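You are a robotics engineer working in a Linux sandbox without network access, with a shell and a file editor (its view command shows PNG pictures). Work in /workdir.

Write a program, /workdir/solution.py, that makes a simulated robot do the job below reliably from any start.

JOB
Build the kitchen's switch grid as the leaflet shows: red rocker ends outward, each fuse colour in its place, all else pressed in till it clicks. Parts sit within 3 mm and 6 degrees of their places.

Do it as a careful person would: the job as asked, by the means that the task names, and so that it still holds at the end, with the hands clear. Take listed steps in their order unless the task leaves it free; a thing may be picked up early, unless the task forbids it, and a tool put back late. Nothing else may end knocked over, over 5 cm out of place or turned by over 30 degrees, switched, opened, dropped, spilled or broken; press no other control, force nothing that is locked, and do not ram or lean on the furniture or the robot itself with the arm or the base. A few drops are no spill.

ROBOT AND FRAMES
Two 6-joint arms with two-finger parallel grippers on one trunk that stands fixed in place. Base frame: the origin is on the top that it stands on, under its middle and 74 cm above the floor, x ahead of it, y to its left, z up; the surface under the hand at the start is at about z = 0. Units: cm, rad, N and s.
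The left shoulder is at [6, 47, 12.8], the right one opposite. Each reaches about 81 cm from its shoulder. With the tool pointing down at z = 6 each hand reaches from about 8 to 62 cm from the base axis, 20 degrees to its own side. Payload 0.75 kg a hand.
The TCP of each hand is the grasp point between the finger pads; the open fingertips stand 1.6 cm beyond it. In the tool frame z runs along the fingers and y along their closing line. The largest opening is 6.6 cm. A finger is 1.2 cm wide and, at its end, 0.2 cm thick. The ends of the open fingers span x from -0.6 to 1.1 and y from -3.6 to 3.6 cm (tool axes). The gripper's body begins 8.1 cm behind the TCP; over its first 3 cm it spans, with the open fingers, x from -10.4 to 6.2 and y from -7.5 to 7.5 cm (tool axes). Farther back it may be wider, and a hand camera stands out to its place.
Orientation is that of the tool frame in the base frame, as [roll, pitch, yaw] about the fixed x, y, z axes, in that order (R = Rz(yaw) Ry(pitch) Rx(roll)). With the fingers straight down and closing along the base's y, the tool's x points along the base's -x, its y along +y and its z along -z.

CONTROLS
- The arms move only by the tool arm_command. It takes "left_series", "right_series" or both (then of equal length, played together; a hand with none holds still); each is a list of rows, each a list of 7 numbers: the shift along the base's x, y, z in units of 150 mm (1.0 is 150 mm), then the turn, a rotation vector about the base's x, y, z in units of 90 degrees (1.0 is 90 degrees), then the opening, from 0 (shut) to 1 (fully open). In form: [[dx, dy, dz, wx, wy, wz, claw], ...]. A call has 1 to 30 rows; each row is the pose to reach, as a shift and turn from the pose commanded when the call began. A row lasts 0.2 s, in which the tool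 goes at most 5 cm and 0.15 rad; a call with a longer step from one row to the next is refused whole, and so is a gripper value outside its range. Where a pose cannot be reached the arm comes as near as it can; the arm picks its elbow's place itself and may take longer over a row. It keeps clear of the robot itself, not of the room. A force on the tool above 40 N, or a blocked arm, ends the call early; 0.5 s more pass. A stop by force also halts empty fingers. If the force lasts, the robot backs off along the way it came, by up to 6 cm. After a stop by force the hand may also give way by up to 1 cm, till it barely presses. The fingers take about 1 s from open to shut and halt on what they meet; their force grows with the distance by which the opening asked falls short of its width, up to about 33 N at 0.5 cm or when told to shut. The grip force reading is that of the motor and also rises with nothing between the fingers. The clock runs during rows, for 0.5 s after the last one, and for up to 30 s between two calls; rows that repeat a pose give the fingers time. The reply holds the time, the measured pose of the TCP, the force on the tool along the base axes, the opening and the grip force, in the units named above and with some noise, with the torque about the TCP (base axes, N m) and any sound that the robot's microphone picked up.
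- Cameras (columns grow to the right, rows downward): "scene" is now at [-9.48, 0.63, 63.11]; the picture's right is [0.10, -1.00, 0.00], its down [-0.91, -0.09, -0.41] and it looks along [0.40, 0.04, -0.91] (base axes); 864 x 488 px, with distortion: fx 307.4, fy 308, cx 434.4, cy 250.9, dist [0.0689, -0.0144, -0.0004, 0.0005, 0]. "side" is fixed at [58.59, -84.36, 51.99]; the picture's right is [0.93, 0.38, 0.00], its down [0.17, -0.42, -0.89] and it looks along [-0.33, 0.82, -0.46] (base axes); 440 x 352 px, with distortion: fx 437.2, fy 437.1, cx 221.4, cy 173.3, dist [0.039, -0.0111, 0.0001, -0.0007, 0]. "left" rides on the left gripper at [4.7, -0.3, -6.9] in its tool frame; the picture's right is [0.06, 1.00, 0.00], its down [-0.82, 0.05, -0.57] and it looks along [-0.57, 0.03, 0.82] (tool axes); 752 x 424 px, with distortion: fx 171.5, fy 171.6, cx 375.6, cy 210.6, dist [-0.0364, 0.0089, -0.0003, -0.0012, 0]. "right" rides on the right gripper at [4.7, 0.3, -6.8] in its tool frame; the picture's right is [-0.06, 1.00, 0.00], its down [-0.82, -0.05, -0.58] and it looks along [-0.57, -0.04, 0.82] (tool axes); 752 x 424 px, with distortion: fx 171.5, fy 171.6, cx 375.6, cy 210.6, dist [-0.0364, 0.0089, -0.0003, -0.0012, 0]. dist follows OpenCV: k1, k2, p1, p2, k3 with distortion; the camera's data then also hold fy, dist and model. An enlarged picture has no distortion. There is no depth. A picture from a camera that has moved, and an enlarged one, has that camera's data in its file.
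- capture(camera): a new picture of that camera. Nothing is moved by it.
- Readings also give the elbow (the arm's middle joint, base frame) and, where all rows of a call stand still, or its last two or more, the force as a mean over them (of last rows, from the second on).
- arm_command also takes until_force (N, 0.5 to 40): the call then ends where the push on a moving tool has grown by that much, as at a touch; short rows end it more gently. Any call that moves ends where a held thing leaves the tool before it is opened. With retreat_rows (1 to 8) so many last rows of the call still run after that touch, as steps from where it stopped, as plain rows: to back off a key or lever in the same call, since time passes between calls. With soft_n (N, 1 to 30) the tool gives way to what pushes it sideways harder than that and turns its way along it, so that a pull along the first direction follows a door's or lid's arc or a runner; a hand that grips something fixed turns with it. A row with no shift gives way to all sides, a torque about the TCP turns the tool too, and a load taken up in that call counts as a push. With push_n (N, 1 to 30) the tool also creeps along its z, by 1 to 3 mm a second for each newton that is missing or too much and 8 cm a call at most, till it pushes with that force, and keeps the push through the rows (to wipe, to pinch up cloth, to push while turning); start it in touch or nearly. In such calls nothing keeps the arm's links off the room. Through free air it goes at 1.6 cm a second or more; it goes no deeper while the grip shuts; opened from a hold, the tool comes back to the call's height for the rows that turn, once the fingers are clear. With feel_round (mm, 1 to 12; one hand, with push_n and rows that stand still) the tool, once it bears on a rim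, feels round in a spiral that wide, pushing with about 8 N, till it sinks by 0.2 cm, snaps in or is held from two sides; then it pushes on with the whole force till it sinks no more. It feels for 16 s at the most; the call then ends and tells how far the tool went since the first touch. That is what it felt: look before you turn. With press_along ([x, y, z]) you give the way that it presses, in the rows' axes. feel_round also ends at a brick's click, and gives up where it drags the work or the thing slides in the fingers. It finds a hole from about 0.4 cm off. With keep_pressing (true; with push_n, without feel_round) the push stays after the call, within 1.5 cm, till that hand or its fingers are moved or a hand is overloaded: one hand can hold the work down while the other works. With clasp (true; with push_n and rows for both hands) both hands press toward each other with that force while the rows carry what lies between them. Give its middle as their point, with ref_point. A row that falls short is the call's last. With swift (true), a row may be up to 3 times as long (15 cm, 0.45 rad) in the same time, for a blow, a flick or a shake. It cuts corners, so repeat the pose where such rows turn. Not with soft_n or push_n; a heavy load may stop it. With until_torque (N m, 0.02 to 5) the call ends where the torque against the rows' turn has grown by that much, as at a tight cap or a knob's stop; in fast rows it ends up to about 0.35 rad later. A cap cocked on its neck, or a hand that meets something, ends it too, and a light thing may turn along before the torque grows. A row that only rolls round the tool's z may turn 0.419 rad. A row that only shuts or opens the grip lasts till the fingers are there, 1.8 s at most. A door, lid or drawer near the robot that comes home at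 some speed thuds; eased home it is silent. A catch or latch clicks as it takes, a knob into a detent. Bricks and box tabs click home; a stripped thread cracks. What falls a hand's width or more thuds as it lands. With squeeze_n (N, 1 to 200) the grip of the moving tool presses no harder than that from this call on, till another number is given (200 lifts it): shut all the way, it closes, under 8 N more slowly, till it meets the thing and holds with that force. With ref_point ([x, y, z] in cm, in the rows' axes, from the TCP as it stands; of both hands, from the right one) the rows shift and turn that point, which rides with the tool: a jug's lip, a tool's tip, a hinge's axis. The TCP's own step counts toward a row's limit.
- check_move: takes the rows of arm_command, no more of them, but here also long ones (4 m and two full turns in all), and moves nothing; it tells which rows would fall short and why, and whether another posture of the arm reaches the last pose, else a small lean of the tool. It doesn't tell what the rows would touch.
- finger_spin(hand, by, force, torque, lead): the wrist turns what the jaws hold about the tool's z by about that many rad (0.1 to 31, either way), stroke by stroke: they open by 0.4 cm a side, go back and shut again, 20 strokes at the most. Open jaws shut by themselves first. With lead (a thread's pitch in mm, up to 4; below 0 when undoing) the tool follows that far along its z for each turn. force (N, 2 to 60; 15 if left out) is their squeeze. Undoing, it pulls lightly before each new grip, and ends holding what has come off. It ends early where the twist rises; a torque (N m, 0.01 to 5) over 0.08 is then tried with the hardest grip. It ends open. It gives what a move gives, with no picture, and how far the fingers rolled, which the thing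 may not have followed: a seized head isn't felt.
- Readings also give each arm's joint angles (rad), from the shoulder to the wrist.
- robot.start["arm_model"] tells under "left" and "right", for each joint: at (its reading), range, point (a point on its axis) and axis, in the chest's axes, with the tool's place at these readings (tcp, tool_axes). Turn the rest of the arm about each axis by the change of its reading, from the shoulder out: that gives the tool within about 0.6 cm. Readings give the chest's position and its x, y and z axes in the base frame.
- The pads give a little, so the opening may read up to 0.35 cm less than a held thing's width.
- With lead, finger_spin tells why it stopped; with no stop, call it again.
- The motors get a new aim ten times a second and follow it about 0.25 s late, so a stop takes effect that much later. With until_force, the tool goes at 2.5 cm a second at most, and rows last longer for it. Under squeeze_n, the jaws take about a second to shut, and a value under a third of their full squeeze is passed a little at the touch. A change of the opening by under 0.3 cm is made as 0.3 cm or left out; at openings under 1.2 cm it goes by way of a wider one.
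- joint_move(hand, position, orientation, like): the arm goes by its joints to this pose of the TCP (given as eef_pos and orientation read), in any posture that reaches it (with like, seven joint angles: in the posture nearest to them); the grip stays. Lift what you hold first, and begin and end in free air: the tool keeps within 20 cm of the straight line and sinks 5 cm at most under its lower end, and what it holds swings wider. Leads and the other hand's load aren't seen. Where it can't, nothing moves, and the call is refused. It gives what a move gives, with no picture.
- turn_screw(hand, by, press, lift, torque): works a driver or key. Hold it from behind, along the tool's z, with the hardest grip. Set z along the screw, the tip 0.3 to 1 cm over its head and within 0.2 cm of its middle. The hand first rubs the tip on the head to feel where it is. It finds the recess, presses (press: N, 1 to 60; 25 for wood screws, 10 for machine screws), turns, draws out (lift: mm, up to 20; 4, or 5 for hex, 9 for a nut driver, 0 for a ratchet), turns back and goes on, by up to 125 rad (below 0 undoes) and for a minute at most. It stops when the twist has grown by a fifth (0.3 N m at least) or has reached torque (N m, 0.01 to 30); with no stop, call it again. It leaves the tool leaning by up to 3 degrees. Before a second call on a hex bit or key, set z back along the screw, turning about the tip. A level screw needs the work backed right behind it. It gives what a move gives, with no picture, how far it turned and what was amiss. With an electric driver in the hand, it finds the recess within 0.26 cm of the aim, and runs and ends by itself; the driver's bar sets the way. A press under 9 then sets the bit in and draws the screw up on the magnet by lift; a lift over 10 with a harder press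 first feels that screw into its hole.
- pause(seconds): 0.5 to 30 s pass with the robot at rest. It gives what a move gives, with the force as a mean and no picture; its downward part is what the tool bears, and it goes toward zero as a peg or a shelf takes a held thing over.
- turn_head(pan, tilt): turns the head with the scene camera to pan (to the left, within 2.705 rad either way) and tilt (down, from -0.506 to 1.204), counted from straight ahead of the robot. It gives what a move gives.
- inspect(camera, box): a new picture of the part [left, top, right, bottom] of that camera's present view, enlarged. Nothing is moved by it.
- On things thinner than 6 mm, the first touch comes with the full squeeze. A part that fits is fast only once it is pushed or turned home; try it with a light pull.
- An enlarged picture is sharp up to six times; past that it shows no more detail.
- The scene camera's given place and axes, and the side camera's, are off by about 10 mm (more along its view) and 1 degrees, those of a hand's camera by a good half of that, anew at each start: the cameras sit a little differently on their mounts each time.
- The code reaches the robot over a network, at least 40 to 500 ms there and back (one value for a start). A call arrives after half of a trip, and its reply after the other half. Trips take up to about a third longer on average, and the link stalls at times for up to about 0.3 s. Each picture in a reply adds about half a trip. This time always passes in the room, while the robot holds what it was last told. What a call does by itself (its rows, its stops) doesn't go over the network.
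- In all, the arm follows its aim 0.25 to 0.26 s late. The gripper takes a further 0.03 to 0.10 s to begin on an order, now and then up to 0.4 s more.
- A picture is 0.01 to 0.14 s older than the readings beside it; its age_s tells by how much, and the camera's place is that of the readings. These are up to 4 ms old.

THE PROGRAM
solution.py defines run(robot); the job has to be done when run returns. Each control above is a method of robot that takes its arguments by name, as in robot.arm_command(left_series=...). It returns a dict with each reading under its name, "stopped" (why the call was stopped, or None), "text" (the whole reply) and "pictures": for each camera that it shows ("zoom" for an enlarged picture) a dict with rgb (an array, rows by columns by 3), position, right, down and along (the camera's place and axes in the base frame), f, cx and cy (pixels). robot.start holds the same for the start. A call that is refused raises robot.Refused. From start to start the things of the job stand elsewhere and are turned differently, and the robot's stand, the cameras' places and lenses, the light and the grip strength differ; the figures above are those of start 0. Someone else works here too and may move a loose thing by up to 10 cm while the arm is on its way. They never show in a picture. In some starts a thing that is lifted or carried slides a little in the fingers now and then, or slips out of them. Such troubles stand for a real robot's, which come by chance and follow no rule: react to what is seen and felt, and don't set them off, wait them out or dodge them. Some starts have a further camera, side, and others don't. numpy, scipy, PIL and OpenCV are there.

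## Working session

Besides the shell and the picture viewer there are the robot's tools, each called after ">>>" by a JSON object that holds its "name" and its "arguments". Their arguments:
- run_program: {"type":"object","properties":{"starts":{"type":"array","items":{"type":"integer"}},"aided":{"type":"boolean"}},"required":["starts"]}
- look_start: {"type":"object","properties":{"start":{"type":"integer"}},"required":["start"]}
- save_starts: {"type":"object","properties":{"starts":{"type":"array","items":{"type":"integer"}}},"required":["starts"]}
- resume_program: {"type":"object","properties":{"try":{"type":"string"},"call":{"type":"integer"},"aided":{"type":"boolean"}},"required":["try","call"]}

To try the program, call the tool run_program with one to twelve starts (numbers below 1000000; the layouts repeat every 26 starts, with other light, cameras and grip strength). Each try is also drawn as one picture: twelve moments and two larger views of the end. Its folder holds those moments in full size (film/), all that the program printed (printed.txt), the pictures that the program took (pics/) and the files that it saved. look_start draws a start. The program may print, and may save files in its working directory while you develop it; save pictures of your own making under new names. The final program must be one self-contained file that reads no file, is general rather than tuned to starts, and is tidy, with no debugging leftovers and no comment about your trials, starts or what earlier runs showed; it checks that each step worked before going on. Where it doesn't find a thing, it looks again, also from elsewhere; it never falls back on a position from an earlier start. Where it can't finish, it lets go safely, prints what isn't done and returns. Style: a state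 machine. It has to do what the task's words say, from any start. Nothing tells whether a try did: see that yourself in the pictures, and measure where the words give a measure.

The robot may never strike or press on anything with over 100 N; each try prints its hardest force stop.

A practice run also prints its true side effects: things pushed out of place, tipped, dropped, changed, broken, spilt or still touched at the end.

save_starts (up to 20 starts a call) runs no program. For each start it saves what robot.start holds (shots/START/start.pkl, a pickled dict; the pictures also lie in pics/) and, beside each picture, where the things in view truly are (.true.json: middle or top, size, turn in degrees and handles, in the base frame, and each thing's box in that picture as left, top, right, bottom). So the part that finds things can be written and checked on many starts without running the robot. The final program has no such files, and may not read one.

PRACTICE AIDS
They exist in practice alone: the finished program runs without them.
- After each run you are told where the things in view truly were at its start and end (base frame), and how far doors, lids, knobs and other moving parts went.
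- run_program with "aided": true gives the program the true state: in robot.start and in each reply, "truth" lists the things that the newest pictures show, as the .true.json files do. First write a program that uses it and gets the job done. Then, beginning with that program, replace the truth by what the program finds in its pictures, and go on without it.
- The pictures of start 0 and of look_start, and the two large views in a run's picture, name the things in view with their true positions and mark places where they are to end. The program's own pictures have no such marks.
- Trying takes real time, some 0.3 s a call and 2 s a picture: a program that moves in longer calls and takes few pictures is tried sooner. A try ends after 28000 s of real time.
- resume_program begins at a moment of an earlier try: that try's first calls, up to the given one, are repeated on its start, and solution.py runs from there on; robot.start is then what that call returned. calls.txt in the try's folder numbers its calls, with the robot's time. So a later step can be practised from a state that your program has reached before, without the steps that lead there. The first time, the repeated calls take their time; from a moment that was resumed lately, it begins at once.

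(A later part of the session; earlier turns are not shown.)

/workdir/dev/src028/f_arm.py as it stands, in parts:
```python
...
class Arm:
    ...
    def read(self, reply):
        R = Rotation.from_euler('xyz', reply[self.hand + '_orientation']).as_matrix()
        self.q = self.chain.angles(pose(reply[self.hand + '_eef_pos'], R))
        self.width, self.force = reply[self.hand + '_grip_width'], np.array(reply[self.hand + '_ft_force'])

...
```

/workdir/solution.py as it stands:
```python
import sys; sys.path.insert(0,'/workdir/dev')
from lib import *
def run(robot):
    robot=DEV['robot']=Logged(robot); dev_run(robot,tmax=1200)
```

```bash
cd /workdir; cat dev/head.txt; cat dev/build.py; cat src/g_world.py
```

```text
"""Builds the switch grid: grommets, frame, switches, fuse holders, fuse carriers and cover plate, in this order.

Everything is found by fitting its shape to pictures. A planner picks arm and grip, and stands a part up on the
table first where it cannot be put in as it lies. The state machine is the class Job, at the end of the file."""

# concatenates src/*.py without the dev lines
import glob,sys
text=''.join(open(f).read() for f in sorted(glob.glob('/workdir/src/*.py')))
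text='\n'.join(l for l in text.split('\n') if not l.endswith('# dev'))
head=open('/workdir/dev/head.txt').read()
open(sys.argv[1] if len(sys.argv)>1 else '/workdir/solution.py','w').write(head+text)


# ---------------------------------------------------------------- what is known about the table

STEEP = 0.64    # the sine of the least angle from which a part's pose is seen well


class Relief:
    """The height of everything over the table, on a fine grid."""

    STEP, CORNER, SIZE = 0.125, np.array([-20.0, -80.0]), (800, 1280)

    def __init__(self, placed, under=0):
        self.heights = np.zeros(self.SIZE, np.float32)
        solids = [apply(T, solid.corners) for shape, T in placed for solid in shape.solids]
        for corners in sorted(solids, key=lambda c: c[:, 2].max()):
            cells = ((corners[:, :2] - self.CORNER) / self.STEP * 16).astype(np.int32)[:, ::-1].copy()
            cv2.fillConvexPoly(self.heights, cv2.convexHull(cells), float(corners[:, 2].max()), shift=4)
        self.heights = np.maximum(self.heights, under)
        self.grown = {0: self.heights}

    def at(self, points, margin=0):
        """The greatest height within a margin of the points, or for a negative margin the least."""
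        if margin not in self.grown:
            width = 2 * int(round(abs(margin) / self.STEP)) + 1
            kernel = cv2.getStructuringElement(cv2.MORPH_ELLIPSE if width < 16 else cv2.MORPH_RECT, (width, width))
            self.grown[margin] = (cv2.dilate if margin > 0 else cv2.erode)(self.heights, kernel)
        cells = np.clip(((points[..., :2] - self.CORNER) / self.STEP + 0.5).astype(int), 0, np.array(self.SIZE) - 1)
        return self.grown[margin][cells[..., 0], cells[..., 1]]


def resting_grommet(views, point, others, relief):
    """A grommet's outline hardly shows its lean, so each way in which it could rest there is tried."""
    flat = relief.at(point, 1.6) == relief.at(point, -1.6)
    leans = np.radians((48, 62, 90) if flat else (20, 42, 62, 80, 100, 130, 160))
    stances = [np.eye(3), rot(EX * np.pi), *(rot(EZ * k * np.pi / 7) @ rot(EY * angle) for angle in leans for k in range(14))]
    sightings = []
    for k, R in enumerate(stances):
        T = rested(Thing('grommet', pose(point - R @ SHAPES['grommet'].middle, R)), views[0].T[:3, 3], relief)
        give = 0.003 if k < 2 else 0.04 if flat else 0.1
        sightings.append(Sighting(views, 'grommet', T, others, 0.5, (0.6, 0.6, 0.01 if flat else 0.08, give, give, 0.15)))
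    return max(sightings, key=lambda s: s.cover.gain + 0.03 * s.fit.support * s.fit.count + 0.15 * (lean(s.T) < 0.05))


def alike(thing, T):
    """Of the poses in which a thing looks the same, the one that is turned most like T."""
    if thing.kind == 'grommet' and 0.15 < lean(thing.T) < 3.0:
        T = pose(R=np.array([np.cross(side := unit(np.cross(EZ, thing.T[:3, 2])), thing.T[:3, 2]), side, thing.T[:3, 2]]).T)
    ways = {'switch': 1, 'grommet': 180}.get(thing.kind, 2)
    return max((thing.T @ turn(EZ, 2 * np.pi * k / ways) for k in range(ways)), key=lambda U: (U[:3, :3] * T[:3, :3]).sum())


class World:
    """The things on the table, in the frame of the levelled scene camera."""

    # Height, middle of the search, and the turns that look different from afar.
    LARGE = {'housing': (0, (30, 0), (0, 90)), 'switch board': (0, (32, 27), (-106, -73)),
             'fuse board': (0, (32, -25), (-106, -73)), 'frame': (2.9, (36, 27), (0, 90)), 'plate': (2.7, (36, -25), (0, 90))}
    TILES = list(itertools.product((17.0, 41.0), (-34.0, 0.0, 34.0)))

    def __init__(self, robot, arms):
        self.robot, self.whole = robot, robot.start['pictures']['scene']
        self.cast = colour_cast(self.whole['rgb'])
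        self.large, self.loose, self.steps = {}, [], leaflet()
        self.camera = self.barred = self.backdrop = None
        self.stands, self.misses, self.fumbles = [], [], []
        self.robot_parts = [(ARM_BASE, pose((*arm.chain.shoulder[:2], 0))) for arm in arms] + [(MAST, np.eye(4))]

    @property
    def housing(self):
        return self.large['housing']

    def seats(self, filled):
        return [seat for step in self.steps for seat in step if seat.filled == filled]

    def open_seats(self):
        """The empty seats of the first step that is not finished."""
        return next(filter(None, ([seat for seat in step if not seat.filled] for step in self.steps)), [])

    def seated(self):
        return [Thing(seat.kind, self.housing.T @ seat.poses[0]) for seat in self.seats(True)]

    def landmarks(self):
        return [*self.large.values(), *self.seated()]

    def scenery(self):
        """The landmarks as they look from above."""
        framed = any(seat.kind == 'frame' for seat in self.seats(True))
        return self.landmarks() + [(GLOOM, self.housing.T)] * framed

    def remove(self, thing):
        self.loose = [other for other in self.loose if other is not thing]
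        self.large = {kind: other for kind, other in self.large.items() if other is not thing}

    def add(self, thing):
        if thing.kind in self.LARGE:
            self.large[thing.kind] = thing
        else:
            self.loose.append(thing)

    def fill(self, seat):
        seat.filled = True
        self.loose, self.misses = [part for part in self.loose if self.wanted(kin_of(part.kind))], []

    def wanted(self, kinds):
        return sum(seat.kind in kinds for seat in self.seats(False))

    def possible(self, kind):
        """What a part may be that was taken for this kind, which comes last."""
        return [other for other in kin_of(kind) if other != kind and self.wanted([other])] + [kind]

    def parts_of(self, kinds):
        return [part for part in [*self.loose, *self.large.values()] if part.kind in kinds]

    def candidates(self):
        """The parts that may go in next; if there is none, one that may have been taken for another kind."""
        kinds = [seat.kind for seat in self.open_seats()]
        if not self.parts_of(kinds):
            for part in [part for part in self.parts_of(kin_of(kinds[0])) if not part.sure][-1:]:
                part.kind = kinds[0]
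        return sorted(self.parts_of(kinds), key=lambda part: lean(part.T))

    def complete(self):
        """Tells whether all parts of the kin that is due are known."""
        kinds = kin_of(self.open_seats()[0].kind)
        return len(self.parts_of(kinds)) >= self.wanted(kinds) and bool(self.candidates())

    def on_housing(self, part):
        return np.abs(apply(inv(self.housing.T), part.middle)[:2]).max() < 7.5

    def seat_of(self, part):
        """The empty seat in which a part sits the right way, home or not, if there is one."""
        return next((seat for seat in self.open_seats() if seat.kind == part.kind and seat.takes(self.housing.T, part.T)), None)

    def doubts(self, part):
        """Tells whether a part's pose has to be settled by two views."""
        return part.failures > 0 or self.on_housing(part) or (part.kind == 'grommet' and 0.15 < lean(part.T) < 3.0)

    def shunned(self, tips):
        """For each tip pose a cost for being like one in which a move or a grip has failed."""
        cost = np.zeros(len(tips))
        for T in self.fumbles:
            near = np.linalg.norm(tips[:, :3, 3] - T[:3, 3], axis=1) < 3.5
            cost += near * np.maximum((tips[:, :3, :3] * T[:3, :3]).sum((1, 2)) - 2.85, 0) * 20
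        return cost

    def relief(self, without=None):
        things = [thing for thing in [*self.landmarks(), *self.loose] if thing is not without]
        return Relief(things + self.stands + self.robot_parts, self.backdrop)

    def scene_view(self, point=None, f=1150):
        direction = EZ if point is None else apply(inv(self.camera), point)
        picture = enlarge(self.robot, 'scene', self.whole, direction, f)
        if self.camera is None:
            self.camera = camera_pose(picture)
        return View(picture, self.camera, self.cast)

    def find_large(self, view, kind, others=()):
        """The best fit of a large thing near its usual place, turned the way that its key or windows show."""
        height, middle, turns = self.LARGE[kind]
        shape, yaws, fits = SHAPES[kind], np.radians(np.arange(*turns, 4)), []
        for guess in find_level_thing(view, [(shape, np.eye(4))], height, yaws, np.array(middle), 17)[:2]:
            for quarter in range(1 if 'board' in kind else 4):
                T = guess @ turn(EZ, quarter * np.pi / 2)
                spread = (2, 2, 0.3 if self.large else 2, 0.02, 0.02, 0.1)
                fit = Fit([view], [(shape, T)], T, others, (12, 8, 5, 3, 2, 2), spread, 600)
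                cover = Cover([view], Thing(kind, fit.T), others, 110)
                fits.append((fit.support + 0.3 * (cover.share(GOLD) + cover.share(HOLE)), fit))
        return max(fits, key=lambda entry: entry[0])[1]

    def level_camera(self, sightings):
        """Corrects the scene camera so that the large things, given as (thing, fit) pairs, lie level at their heights."""
        pivot = pose((30, 0, 0))
        information, pull = np.diag([1e6, 1e6, 0.3, 3e3, 3e3, 1e6]), np.zeros(6)
        for thing, fit in sightings:
            flat = level(*fit.T[:2, 3], self.LARGE[thing.kind][0], heading(fit.T))
            covariance = np.linalg.inv(fit.information + np.eye(6) * 1e-3)[2:5, 2:5]
            weight = np.linalg.inv(covariance + np.diag([0.04, 0.003, 0.003]) ** 2)
            H = np.block([[np.eye(3), np.cross(np.eye(3), fit.T[:3, 3] - pivot[:3, 3]).T], [np.zeros((3, 3)), np.eye(3)]])[2:5]
            information, pull = information + H.T @ weight @ H, pull + H.T @ weight @ offset(flat, fit.T)[2:5]
        correction = nudged(pivot, np.linalg.solve(information, pull)) @ inv(pivot)
        self.camera = correction @ self.camera
        for thing, fit in sightings:
            thing.T = correction @ fit.T

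    def lay_flat(self, view, thing):
        T = level(*thing.T[:2, 3], self.LARGE[thing.kind][0], heading(thing.T))
        others = [other for other in self.landmarks() if other is not thing]
        thing.T = Fit([view], [(thing.shape, T)], T, others, (6, 4, 2, 2), (1, 1, 0.002, 1e-4, 1e-4, 0.1)).T

    def map_table(self):
        """Finds the boards, housing, frame and plate, and levels the scene camera by them."""
        self.camera, self.large = None, {}
        view = self.scene_view(f=640)
        for kind in self.LARGE:
            view.T = self.camera
            fit = self.find_large(view, kind, self.landmarks())
            if fit.support < 0.15:
                raise Trouble(f'the {kind} is not to be seen')
            self.large[kind] = Thing(kind, fit.T)
            if kind == 'housing':
                self.level_camera([(self.housing, fit)])
        groups = [('switch board', 'frame'), ('housing',), ('fuse board', 'plate')]
        views = [self.scene_view(self.large[group[0]].middle + (2, 0, 0), 1250) for group in groups]
        pairs = [(view, self.large[kind]) for view, group in zip(views, groups) for kind in group]
        for reaches in ((10, 6, 3, 2), (3, 2)):
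            sightings = []
            for view, thing in pairs:
                view.T = self.camera
                others = [other for other in self.landmarks() if other is not thing]
                sightings.append((thing, Fit([view], [thing], thing.T, others, reaches, (1, 1, 1, 0.02, 0.02, 0.05))))
            self.level_camera(sightings)
        for view, thing in pairs:
            view.T = self.camera
            self.lay_flat(view, thing)
            print(thing.kind, thing.T[:3, 3].round(2), np.degrees(heading(thing.T)).round(1))  # dev
        self.stands = [(STAND, raised(self.large[kind].T, -self.LARGE[kind][0])) for kind in ('frame', 'plate')]

    def follow(self, thing):
        """Finds a large thing again, with all that is in it, near where it was; only the housing is sure to be level."""
        is_housing = thing is self.housing
        own = [(part.shape, inv(thing.T) @ part.T) for part in [thing, *(self.seated() if is_housing else [])]]
        others = [other for other in (self.large.values() if is_housing else self.landmarks()) if other is not thing]
        spread = (2, 2, 0.002, 1e-4, 1e-4, 0.1) if is_housing else (2, 2, 1, 0.15, 0.15, 0.1)
        view = self.scene_view(thing.middle, 1000)

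        def fitted(T):
            return Fit([view], [(shape, T @ U) for shape, U in own], T, others, (14, 9, 5, 3, 2, 2), spread, 600)

        def worth(fit):
            seat = self.seat_of(Thing(thing.kind, fit.T))
            return fit.support * min(fit.count / (80 if is_housing else 380), 1) + 0.05 * (seat is not None)

        def rating(fit):
            cover = Cover([view], Thing(thing.kind, fit.T), others, 110)
            return worth(fit) + 0.2 * (cover.share(GOLD) + cover.share(HOLE))

        fit = fitted(thing.T)
        if worth(fit) < 0.38:
            yaws = heading(thing.T) + np.radians(np.arange(-45, 46, 5))
            guesses = [T for height in ((0,) if is_housing else (2.0, 6.0))
                       for T in find_level_thing(view, own, height, yaws, thing.T[:2, 3], 13)[:3]]
            in_seat = [raised(self.housing.T @ seat.poses[0], 0.2) for seat in self.open_seats() if seat.kind == thing.kind]
            fit = max([fit, *map(fitted, guesses + in_seat)], key=worth)
            if worth(fit) < 0.38 and not is_housing:
                leans = [np.r_[0, 0, 0, angle * rot(EZ * k * np.pi / 4) @ EX] for angle in (0.3, 0.6) for k in range(8)]
                fit = max([fit, *(fitted(nudged(T, step)) for T in guesses[::3] for step in leans)], key=worth)
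            fit = max([fit, *(fitted(fit.T @ turn(EZ, k * np.pi / 2)) for k in (1, 2, 3))], key=rating)
        print('  follow', thing.kind, offset(fit.T, thing.T).round(2), round(fit.support, 2), fit.count)  # dev
        dev_picture(view, [(shape, fit.T @ U) for shape, U in own], others, 'follow')  # dev
        distance, angle = gap(fit.T, thing.T)
        if worth(fit) > 0.25 and (is_housing or distance + 7 * angle > 0.4):
            thing.T = fit.T
        return worth(fit) > 0.25

    def map_surroundings(self):
        """Bars what is not table top, and takes what is barred behind the boards as rising steeply."""
        view = self.scene_view(f=400)
        cells = np.stack(np.meshgrid(*(np.arange(n // 4) for n in Relief.SIZE), [0], indexing='ij'), -1)[:, :, 0]
        points = cells * 4 * Relief.STEP + (*Relief.CORNER, 0)
        pixels = view.pixels(points)
        tones = view.tones(view.colours(pixels))
        table = (cv2.blur(np.maximum(likeness(tones, MAT), likeness(tones, WOOD)), (3, 3)) > 0.4) & view.shows(pixels)
        expected = cv2.remap(view.expected(self.landmarks()), pixels.astype(np.float32), None, cv2.INTER_NEAREST)
        table |= cv2.dilate(expected, None) != MAT
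        count, labels = cv2.connectedComponents(table.astype(np.uint8))
        table = labels == 1 + np.bincount(labels.ravel(), minlength=count)[1:].argmax()
        disc = cv2.getStructuringElement(cv2.MORPH_ELLIPSE, (17, 17))
        barred = cv2.morphologyEx((~table).astype(np.uint8), cv2.MORPH_OPEN, disc)
        depth = cv2.distanceTransform(barred, cv2.DIST_L2, 3) * 4 * Relief.STEP
        behind = barred * (points[..., 0] > 40) * (points[..., 1] > -24) * np.clip(2 * depth, 9, 30)
        self.barred, self.backdrop = (np.kron(grid, np.ones((4, 4))).astype(np.float32) for grid in (barred, behind))

    def parts_in(self, view, kinds, middle, half, thorough=False):
        """Sightings of parts within a rectangle of the table, each set down on what is under it."""
        kinds, others = [kind for kind in kinds if self.wanted([kind]) and kind not in self.LARGE], self.scenery()
        eye, relief, barred = view.T[:3, 3], Relief(others), Relief(self.robot_parts, self.barred)

        def on_table(points):
            return barred.at(points + (points - eye) * points[..., 2:] / (eye[2] - points[..., 2:]), 0.5) == 0

        axes = [np.arange(m - h, m + h, 0.33) for m, h in zip(middle, half)]
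        points = np.stack(np.meshgrid(*axes, [0.0]), -1).reshape(-1, 3)
        points[:, 2] = relief.at(points) + 1.3
        sightings = [s for s in find_parts(view, kinds, points[on_table(points)], others, relief, thorough=thorough)
                     if on_table(s.middle) and not any(coincide(s, part) for part in self.seated())]
        grommets = distinct([s for s in sightings if s.kind == 'grommet'])
        grommets = [resting_grommet([view], s.middle, others, relief) for s in grommets]
        sightings = distinct(grommets + [s for s in sightings if s.kind != 'grommet'])
        for sighting in sightings:
            sighting.T = rested(sighting, eye, relief)
            sighting.T = alike(sighting, sighting.T)
        return sightings

    def adopt(self, sightings):
        """Keeps the loose parts that are sure, and adds the best sightings, old or new, till each kin is complete."""
        kept = [part for part in self.loose if part.sure or not isinstance(part, Sighting)]
        taken = self.misses + [part.middle for part in kept]
        fresh = [s for s in distinct(sightings + [part for part in self.loose if part not in kept])
                 if all(np.linalg.norm(s.middle - point) > 1.3 for point in taken)]
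        parts = kept + sorted(fresh, key=lambda s: 2 * s.cover.spill - s.quality - s.fit.support)
        self.loose = [part for kinds in KINS for part in [part for part in parts if part.kind in kinds][:self.wanted(kinds)]]
        for s in self.loose:  # dev
            print('  %-10s' % s.kind, s.middle.round(1), 'tilt %3d' % np.degrees(lean(s.T)), 'q%.2f sup%.2f' % (s.quality, s.fit.support) if s in fresh else 'kept')  # dev

    def survey(self):
        """Finds anew the loose parts that are still wanted."""
        sightings = [sighting for middle in self.TILES
                     for sighting in self.parts_in(self.scene_view((*middle, 1), 1350), SHAPES, middle, (13, 18))]
        self.loose = [part for part in self.loose if part.sure]
        self.adopt(sightings)

    def examine(self, views, part):
        """Corrects a part's pose, and its kind, from close views; tells whether they show it well."""
        others = [thing for thing in [*self.scenery(), *self.loose] if thing is not part]
        eye, kinds, relief = views[0].T[:3, 3], self.possible(part.kind), Relief(self.landmarks())
        if part.kind in self.LARGE:
            return examine_large(views, part, others)
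        if part.looks > (unit(eye - part.middle)[2] > STEEP):
            return glance(views[0], part, others)
        best = identified(views, kinds, sighting_near(views, kinds, part, others, relief), others, part)
        resting = rested(best, eye, relief)
        rise = resting[2, 3] - best.T[2, 3]
        print('    examine', len(views), best.kind, 'q%.2f sup%.2f spill%.2f tilt %d' % (best.quality, best.fit.support, best.cover.spill, np.degrees(lean(best.T))), best.spread is ON_TABLE, 'rise %.2f' % rise, (offset(alike(best, part.T), part.T) * (10, 10, 10, 57, 57, 57)).round(1))  # dev
        dev_picture(views[-1], [best], others, 'examine')  # dev
        if len(views) == 1:
            good, best.T = best.plausible and -0.4 < rise < 1.2, resting
        else:
            each = [Sighting([view], best.kind, best.T, others, 0.15, (0.07, 0.07, 0.07, 0.02, 0.02, 0.02)) for view in views]
            good = rise < 0.8 and sum(s.quality > 0.4 and s.fit.support > 0.18 for s in each) > 1
            print('    each', [(round(float(s.quality), 2), round(s.fit.support, 2)) for s in each])  # dev
        if good:
            part.kind, part.T, part.sure, part.looks = best.kind, alike(best, part.T), best.sure, len(views)
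        return good

    def orient(self, arm, view, things, play=np.zeros((6, 6))):
        """Improves an arm's calibration from some things in its camera's view, which may be off by a common nudge.

        play is that nudge's covariance. Returns the motion to where the things are seen, or None if they are not."""
        told, view.riders = arm.calibration.tip(view.q) @ arm.mount, arm.in_view()
        carry = np.block([[np.eye(3), np.cross(np.eye(3), told[:3, 3] - self.housing.middle).T], [np.zeros((3, 3)), np.eye(3)]])
        play = carry @ play @ carry.T
        doubt = arm.calibration.doubt(view.q, told[:3, 3]) + np.diag([0.05, 0.05, 0.05, 0.002, 0.002, 0.002]) ** 2
        blur, wide = (view.f * (np.trace(C[3:, 3:]) ** 0.5 + np.trace(C[:3, :3]) ** 0.5 / told[2, 3])
                      for C in (doubt, doubt + play))
        others = [*self.loose, *(thing for thing in self.landmarks() if not any(thing.kind == own.kind for own in things))]
        prior, chance, best = np.linalg.inv(9 * doubt + play), np.random.default_rng(0), None
        most = 2500 if play.any() and arm.held and arm.held.kind in self.LARGE else 500
        for attempt in range(16 if blur > 24 else 6 if play.any() else 3):
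            view.T = nudged(told, chance.multivariate_normal(np.zeros(6), doubt + play) * (attempt > 0))
            reach = int(np.clip(wide if attempt else blur, 7, 24))
            fit = Fit([view], things, view.T, others, (reach, reach * 2 // 3, reach // 3 + 2, 3, 2, 2), prior, most)
            if best is None or fit.support > best[0].support:
                best = fit, view.T @ inv(fit.T) @ view.T
            if fit.support > 0.4 or (fit.count < 25 and blur < 24):
                break
        fit, seen = best
        print('    orient', arm.hand, 'housing' if play.any() else '', 'blur %d tries %d sup %.2f n %d' % (blur, attempt, fit.support, fit.count), (offset(seen, told) * (10, 10, 10, 1e3, 1e3, 1e3)).round(1))  # dev
        view.T = told
        if fit.support < 0.25 or fit.count < (50 if play.any() else 80):
            return None
        arm.calibration.learn(view.q, arm.mount, seen, np.linalg.solve(np.eye(6) + fit.information @ play, fit.information))
        view.T = arm.calibration.tip(view.q) @ arm.mount
        return view.T @ inv(nudged(told, np.linalg.solve(fit.information + prior, fit.information @ offset(seen, told))))


def sighting_near(views, kinds, part, others, relief):
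    """The best fit of a part at about its place: as it was known, unless the views show it otherwise."""
    kinds = [kind for kind in kinds if family_of(kind) == family_of(part.kind)]
    points = part.middle + np.c_[square_grid(16, 0.33).reshape(-1, 2), np.zeros(256)]
    found = [s for view in views for s in find_parts(view, kinds, points, others, relief, 1, 4, True)]
    if len(views) > 1:
        guesses = [[shifted(s.T, depth * unit(s.middle - s.eye)) for depth in (-1.2, -0.6, 0, 0.6, 1.2)] for s in found]
        found = [best_sighting(views, kinds, free, [], others, relief) for free in guesses]
    known = best_sighting(views, kinds, [part.T], [], others, relief)
    best = finest([known, *found])
    best = known if known.score > 0.95 * best.score else best
    if part.kind == 'grommet':
        return finest([resting_grommet(views, best.middle, others, relief), best][:len(views)])
    return best


def examine_large(views, part, others):
    """Fits the frame or the plate, also one window further to each side or turned round, where it would look much the same."""
    def fitted(T):
        return Fit(views, [(part.shape, T)], T, others, (16, 10, 6, 3, 2, 2), (0.5, 0.5, 0.3, 0.03, 0.03, 0.05))

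    first = fitted(part.T)
    fits = [first, *(fitted(first.T @ pose(side * (COLUMNS[1] - COLUMNS[0]) * EX)) for side in (-1, 1))]
    fit = max(fits, key=lambda f: f.support + Cover(views, Thing(part.kind, f.T), others, 60).share(part.shape.colours[0]))
    if part.kind == 'plate' and (turned := fitted(fit.T @ HALF_TURN)).support > fit.support + 0.05:
        fit = turned
    print('    turned', part.kind == 'plate' and round(turned.support, 2))  # dev
    print('    examine', len(views), part.kind, 'sup', np.round([f.support for f in fits], 2), (offset(fit.T, part.T) * (10, 10, 10, 57, 57, 57)).round(1))  # dev
    dev_picture(views[-1], [(part.shape, fit.T)], others, 'examine')  # dev
    seen = fit.support > 0.28 - 0.04 * (len(views) - 1)
    if seen:
        part.T, part.looks = fit.T, max(part.looks, len(views))
    return seen


def glance(view, part, others):
    """Shifts a part that has been measured in better views, only across the line of sight; tells whether it is there."""
    axes = np.kron(np.eye(2), sight_axes(unit(part.middle - view.T[:3, 3])))
    give = axes @ np.diag(np.power((0.15, 0.1, 0.02, 0.01, 0.01, 0.01), -2.0)) @ axes.T
    sighting = Sighting([view], part.kind, part.T, others, 0.3, give)
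    print('    glance', part.kind, 'q%.2f sup%.2f' % (sighting.quality, sighting.fit.support), (offset(sighting.T, part.T) * (10, 10, 10, 57, 57, 57)).round(1))  # dev
    dev_picture(view, [sighting], others, 'glance')  # dev
    if sighting.plausible:
        part.T = sighting.T
    return sighting.quality > 0.3


def coincide(sighting, part):
    """Tells whether a sighting is only that of a part which is in its seat."""
    aside = np.linalg.norm(np.cross(part.middle - sighting.middle, unit(part.middle - sighting.eye)))
    return sighting.kind in kin_of(part.kind) and aside < 1.0 and lean(sighting.T) < 0.5


def distinct(sightings):
    """The good sightings, without those that lie where a better one does."""
    kept = []
    for sighting in sorted(sightings, key=lambda s: -s.score):
        room = [(sighting.shape.radius + other.shape.radius) * 0.4
                - np.linalg.norm(np.cross(sighting.middle - other.middle, unit(other.middle - other.eye))) for other in kept]
        if sighting.plausible and max(room, default=-1) < 0:
            kept.append(sighting)
    return kept
```

```bash
cd /workdir; rm -rf dev/src029; cp -r src dev/src029; python dev/build.py; grep -n -E "dev_|# dev|DEV|open\(|truth|pickle" solution.py; python -m pyflakes solution.py 2>&1 | head; python -c "import ast;ast.parse(open('solution.py').read())"; wc -l solution.py; awk 'length>130' solution.py | wc -l; head -22 solution.py; cp solution.py dev/sol029.py
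```

```text
python3.13: No module named pyflakes
2450 solution.py
0
"""Builds the switch grid: grommets, frame, switches, fuse holders, fuse carriers and cover plate, in this order.

Everything is found by fitting its shape to pictures. A planner picks arm and grip, and stands a part up on the
table first where it cannot be put in as it lies. The state machine is the class Job, at the end of the file."""

import collections
import contextlib
import functools
import itertools

import cv2
import numpy as np
from scipy.spatial.transform import Rotation

# ---------------------------------------------------------------- poses (4 x 4, cm)

EX, EY, EZ = np.eye(3)


def unit(v):
    return v / np.maximum(np.linalg.norm(v, axis=-1, keepdims=True), 1e-12)
```

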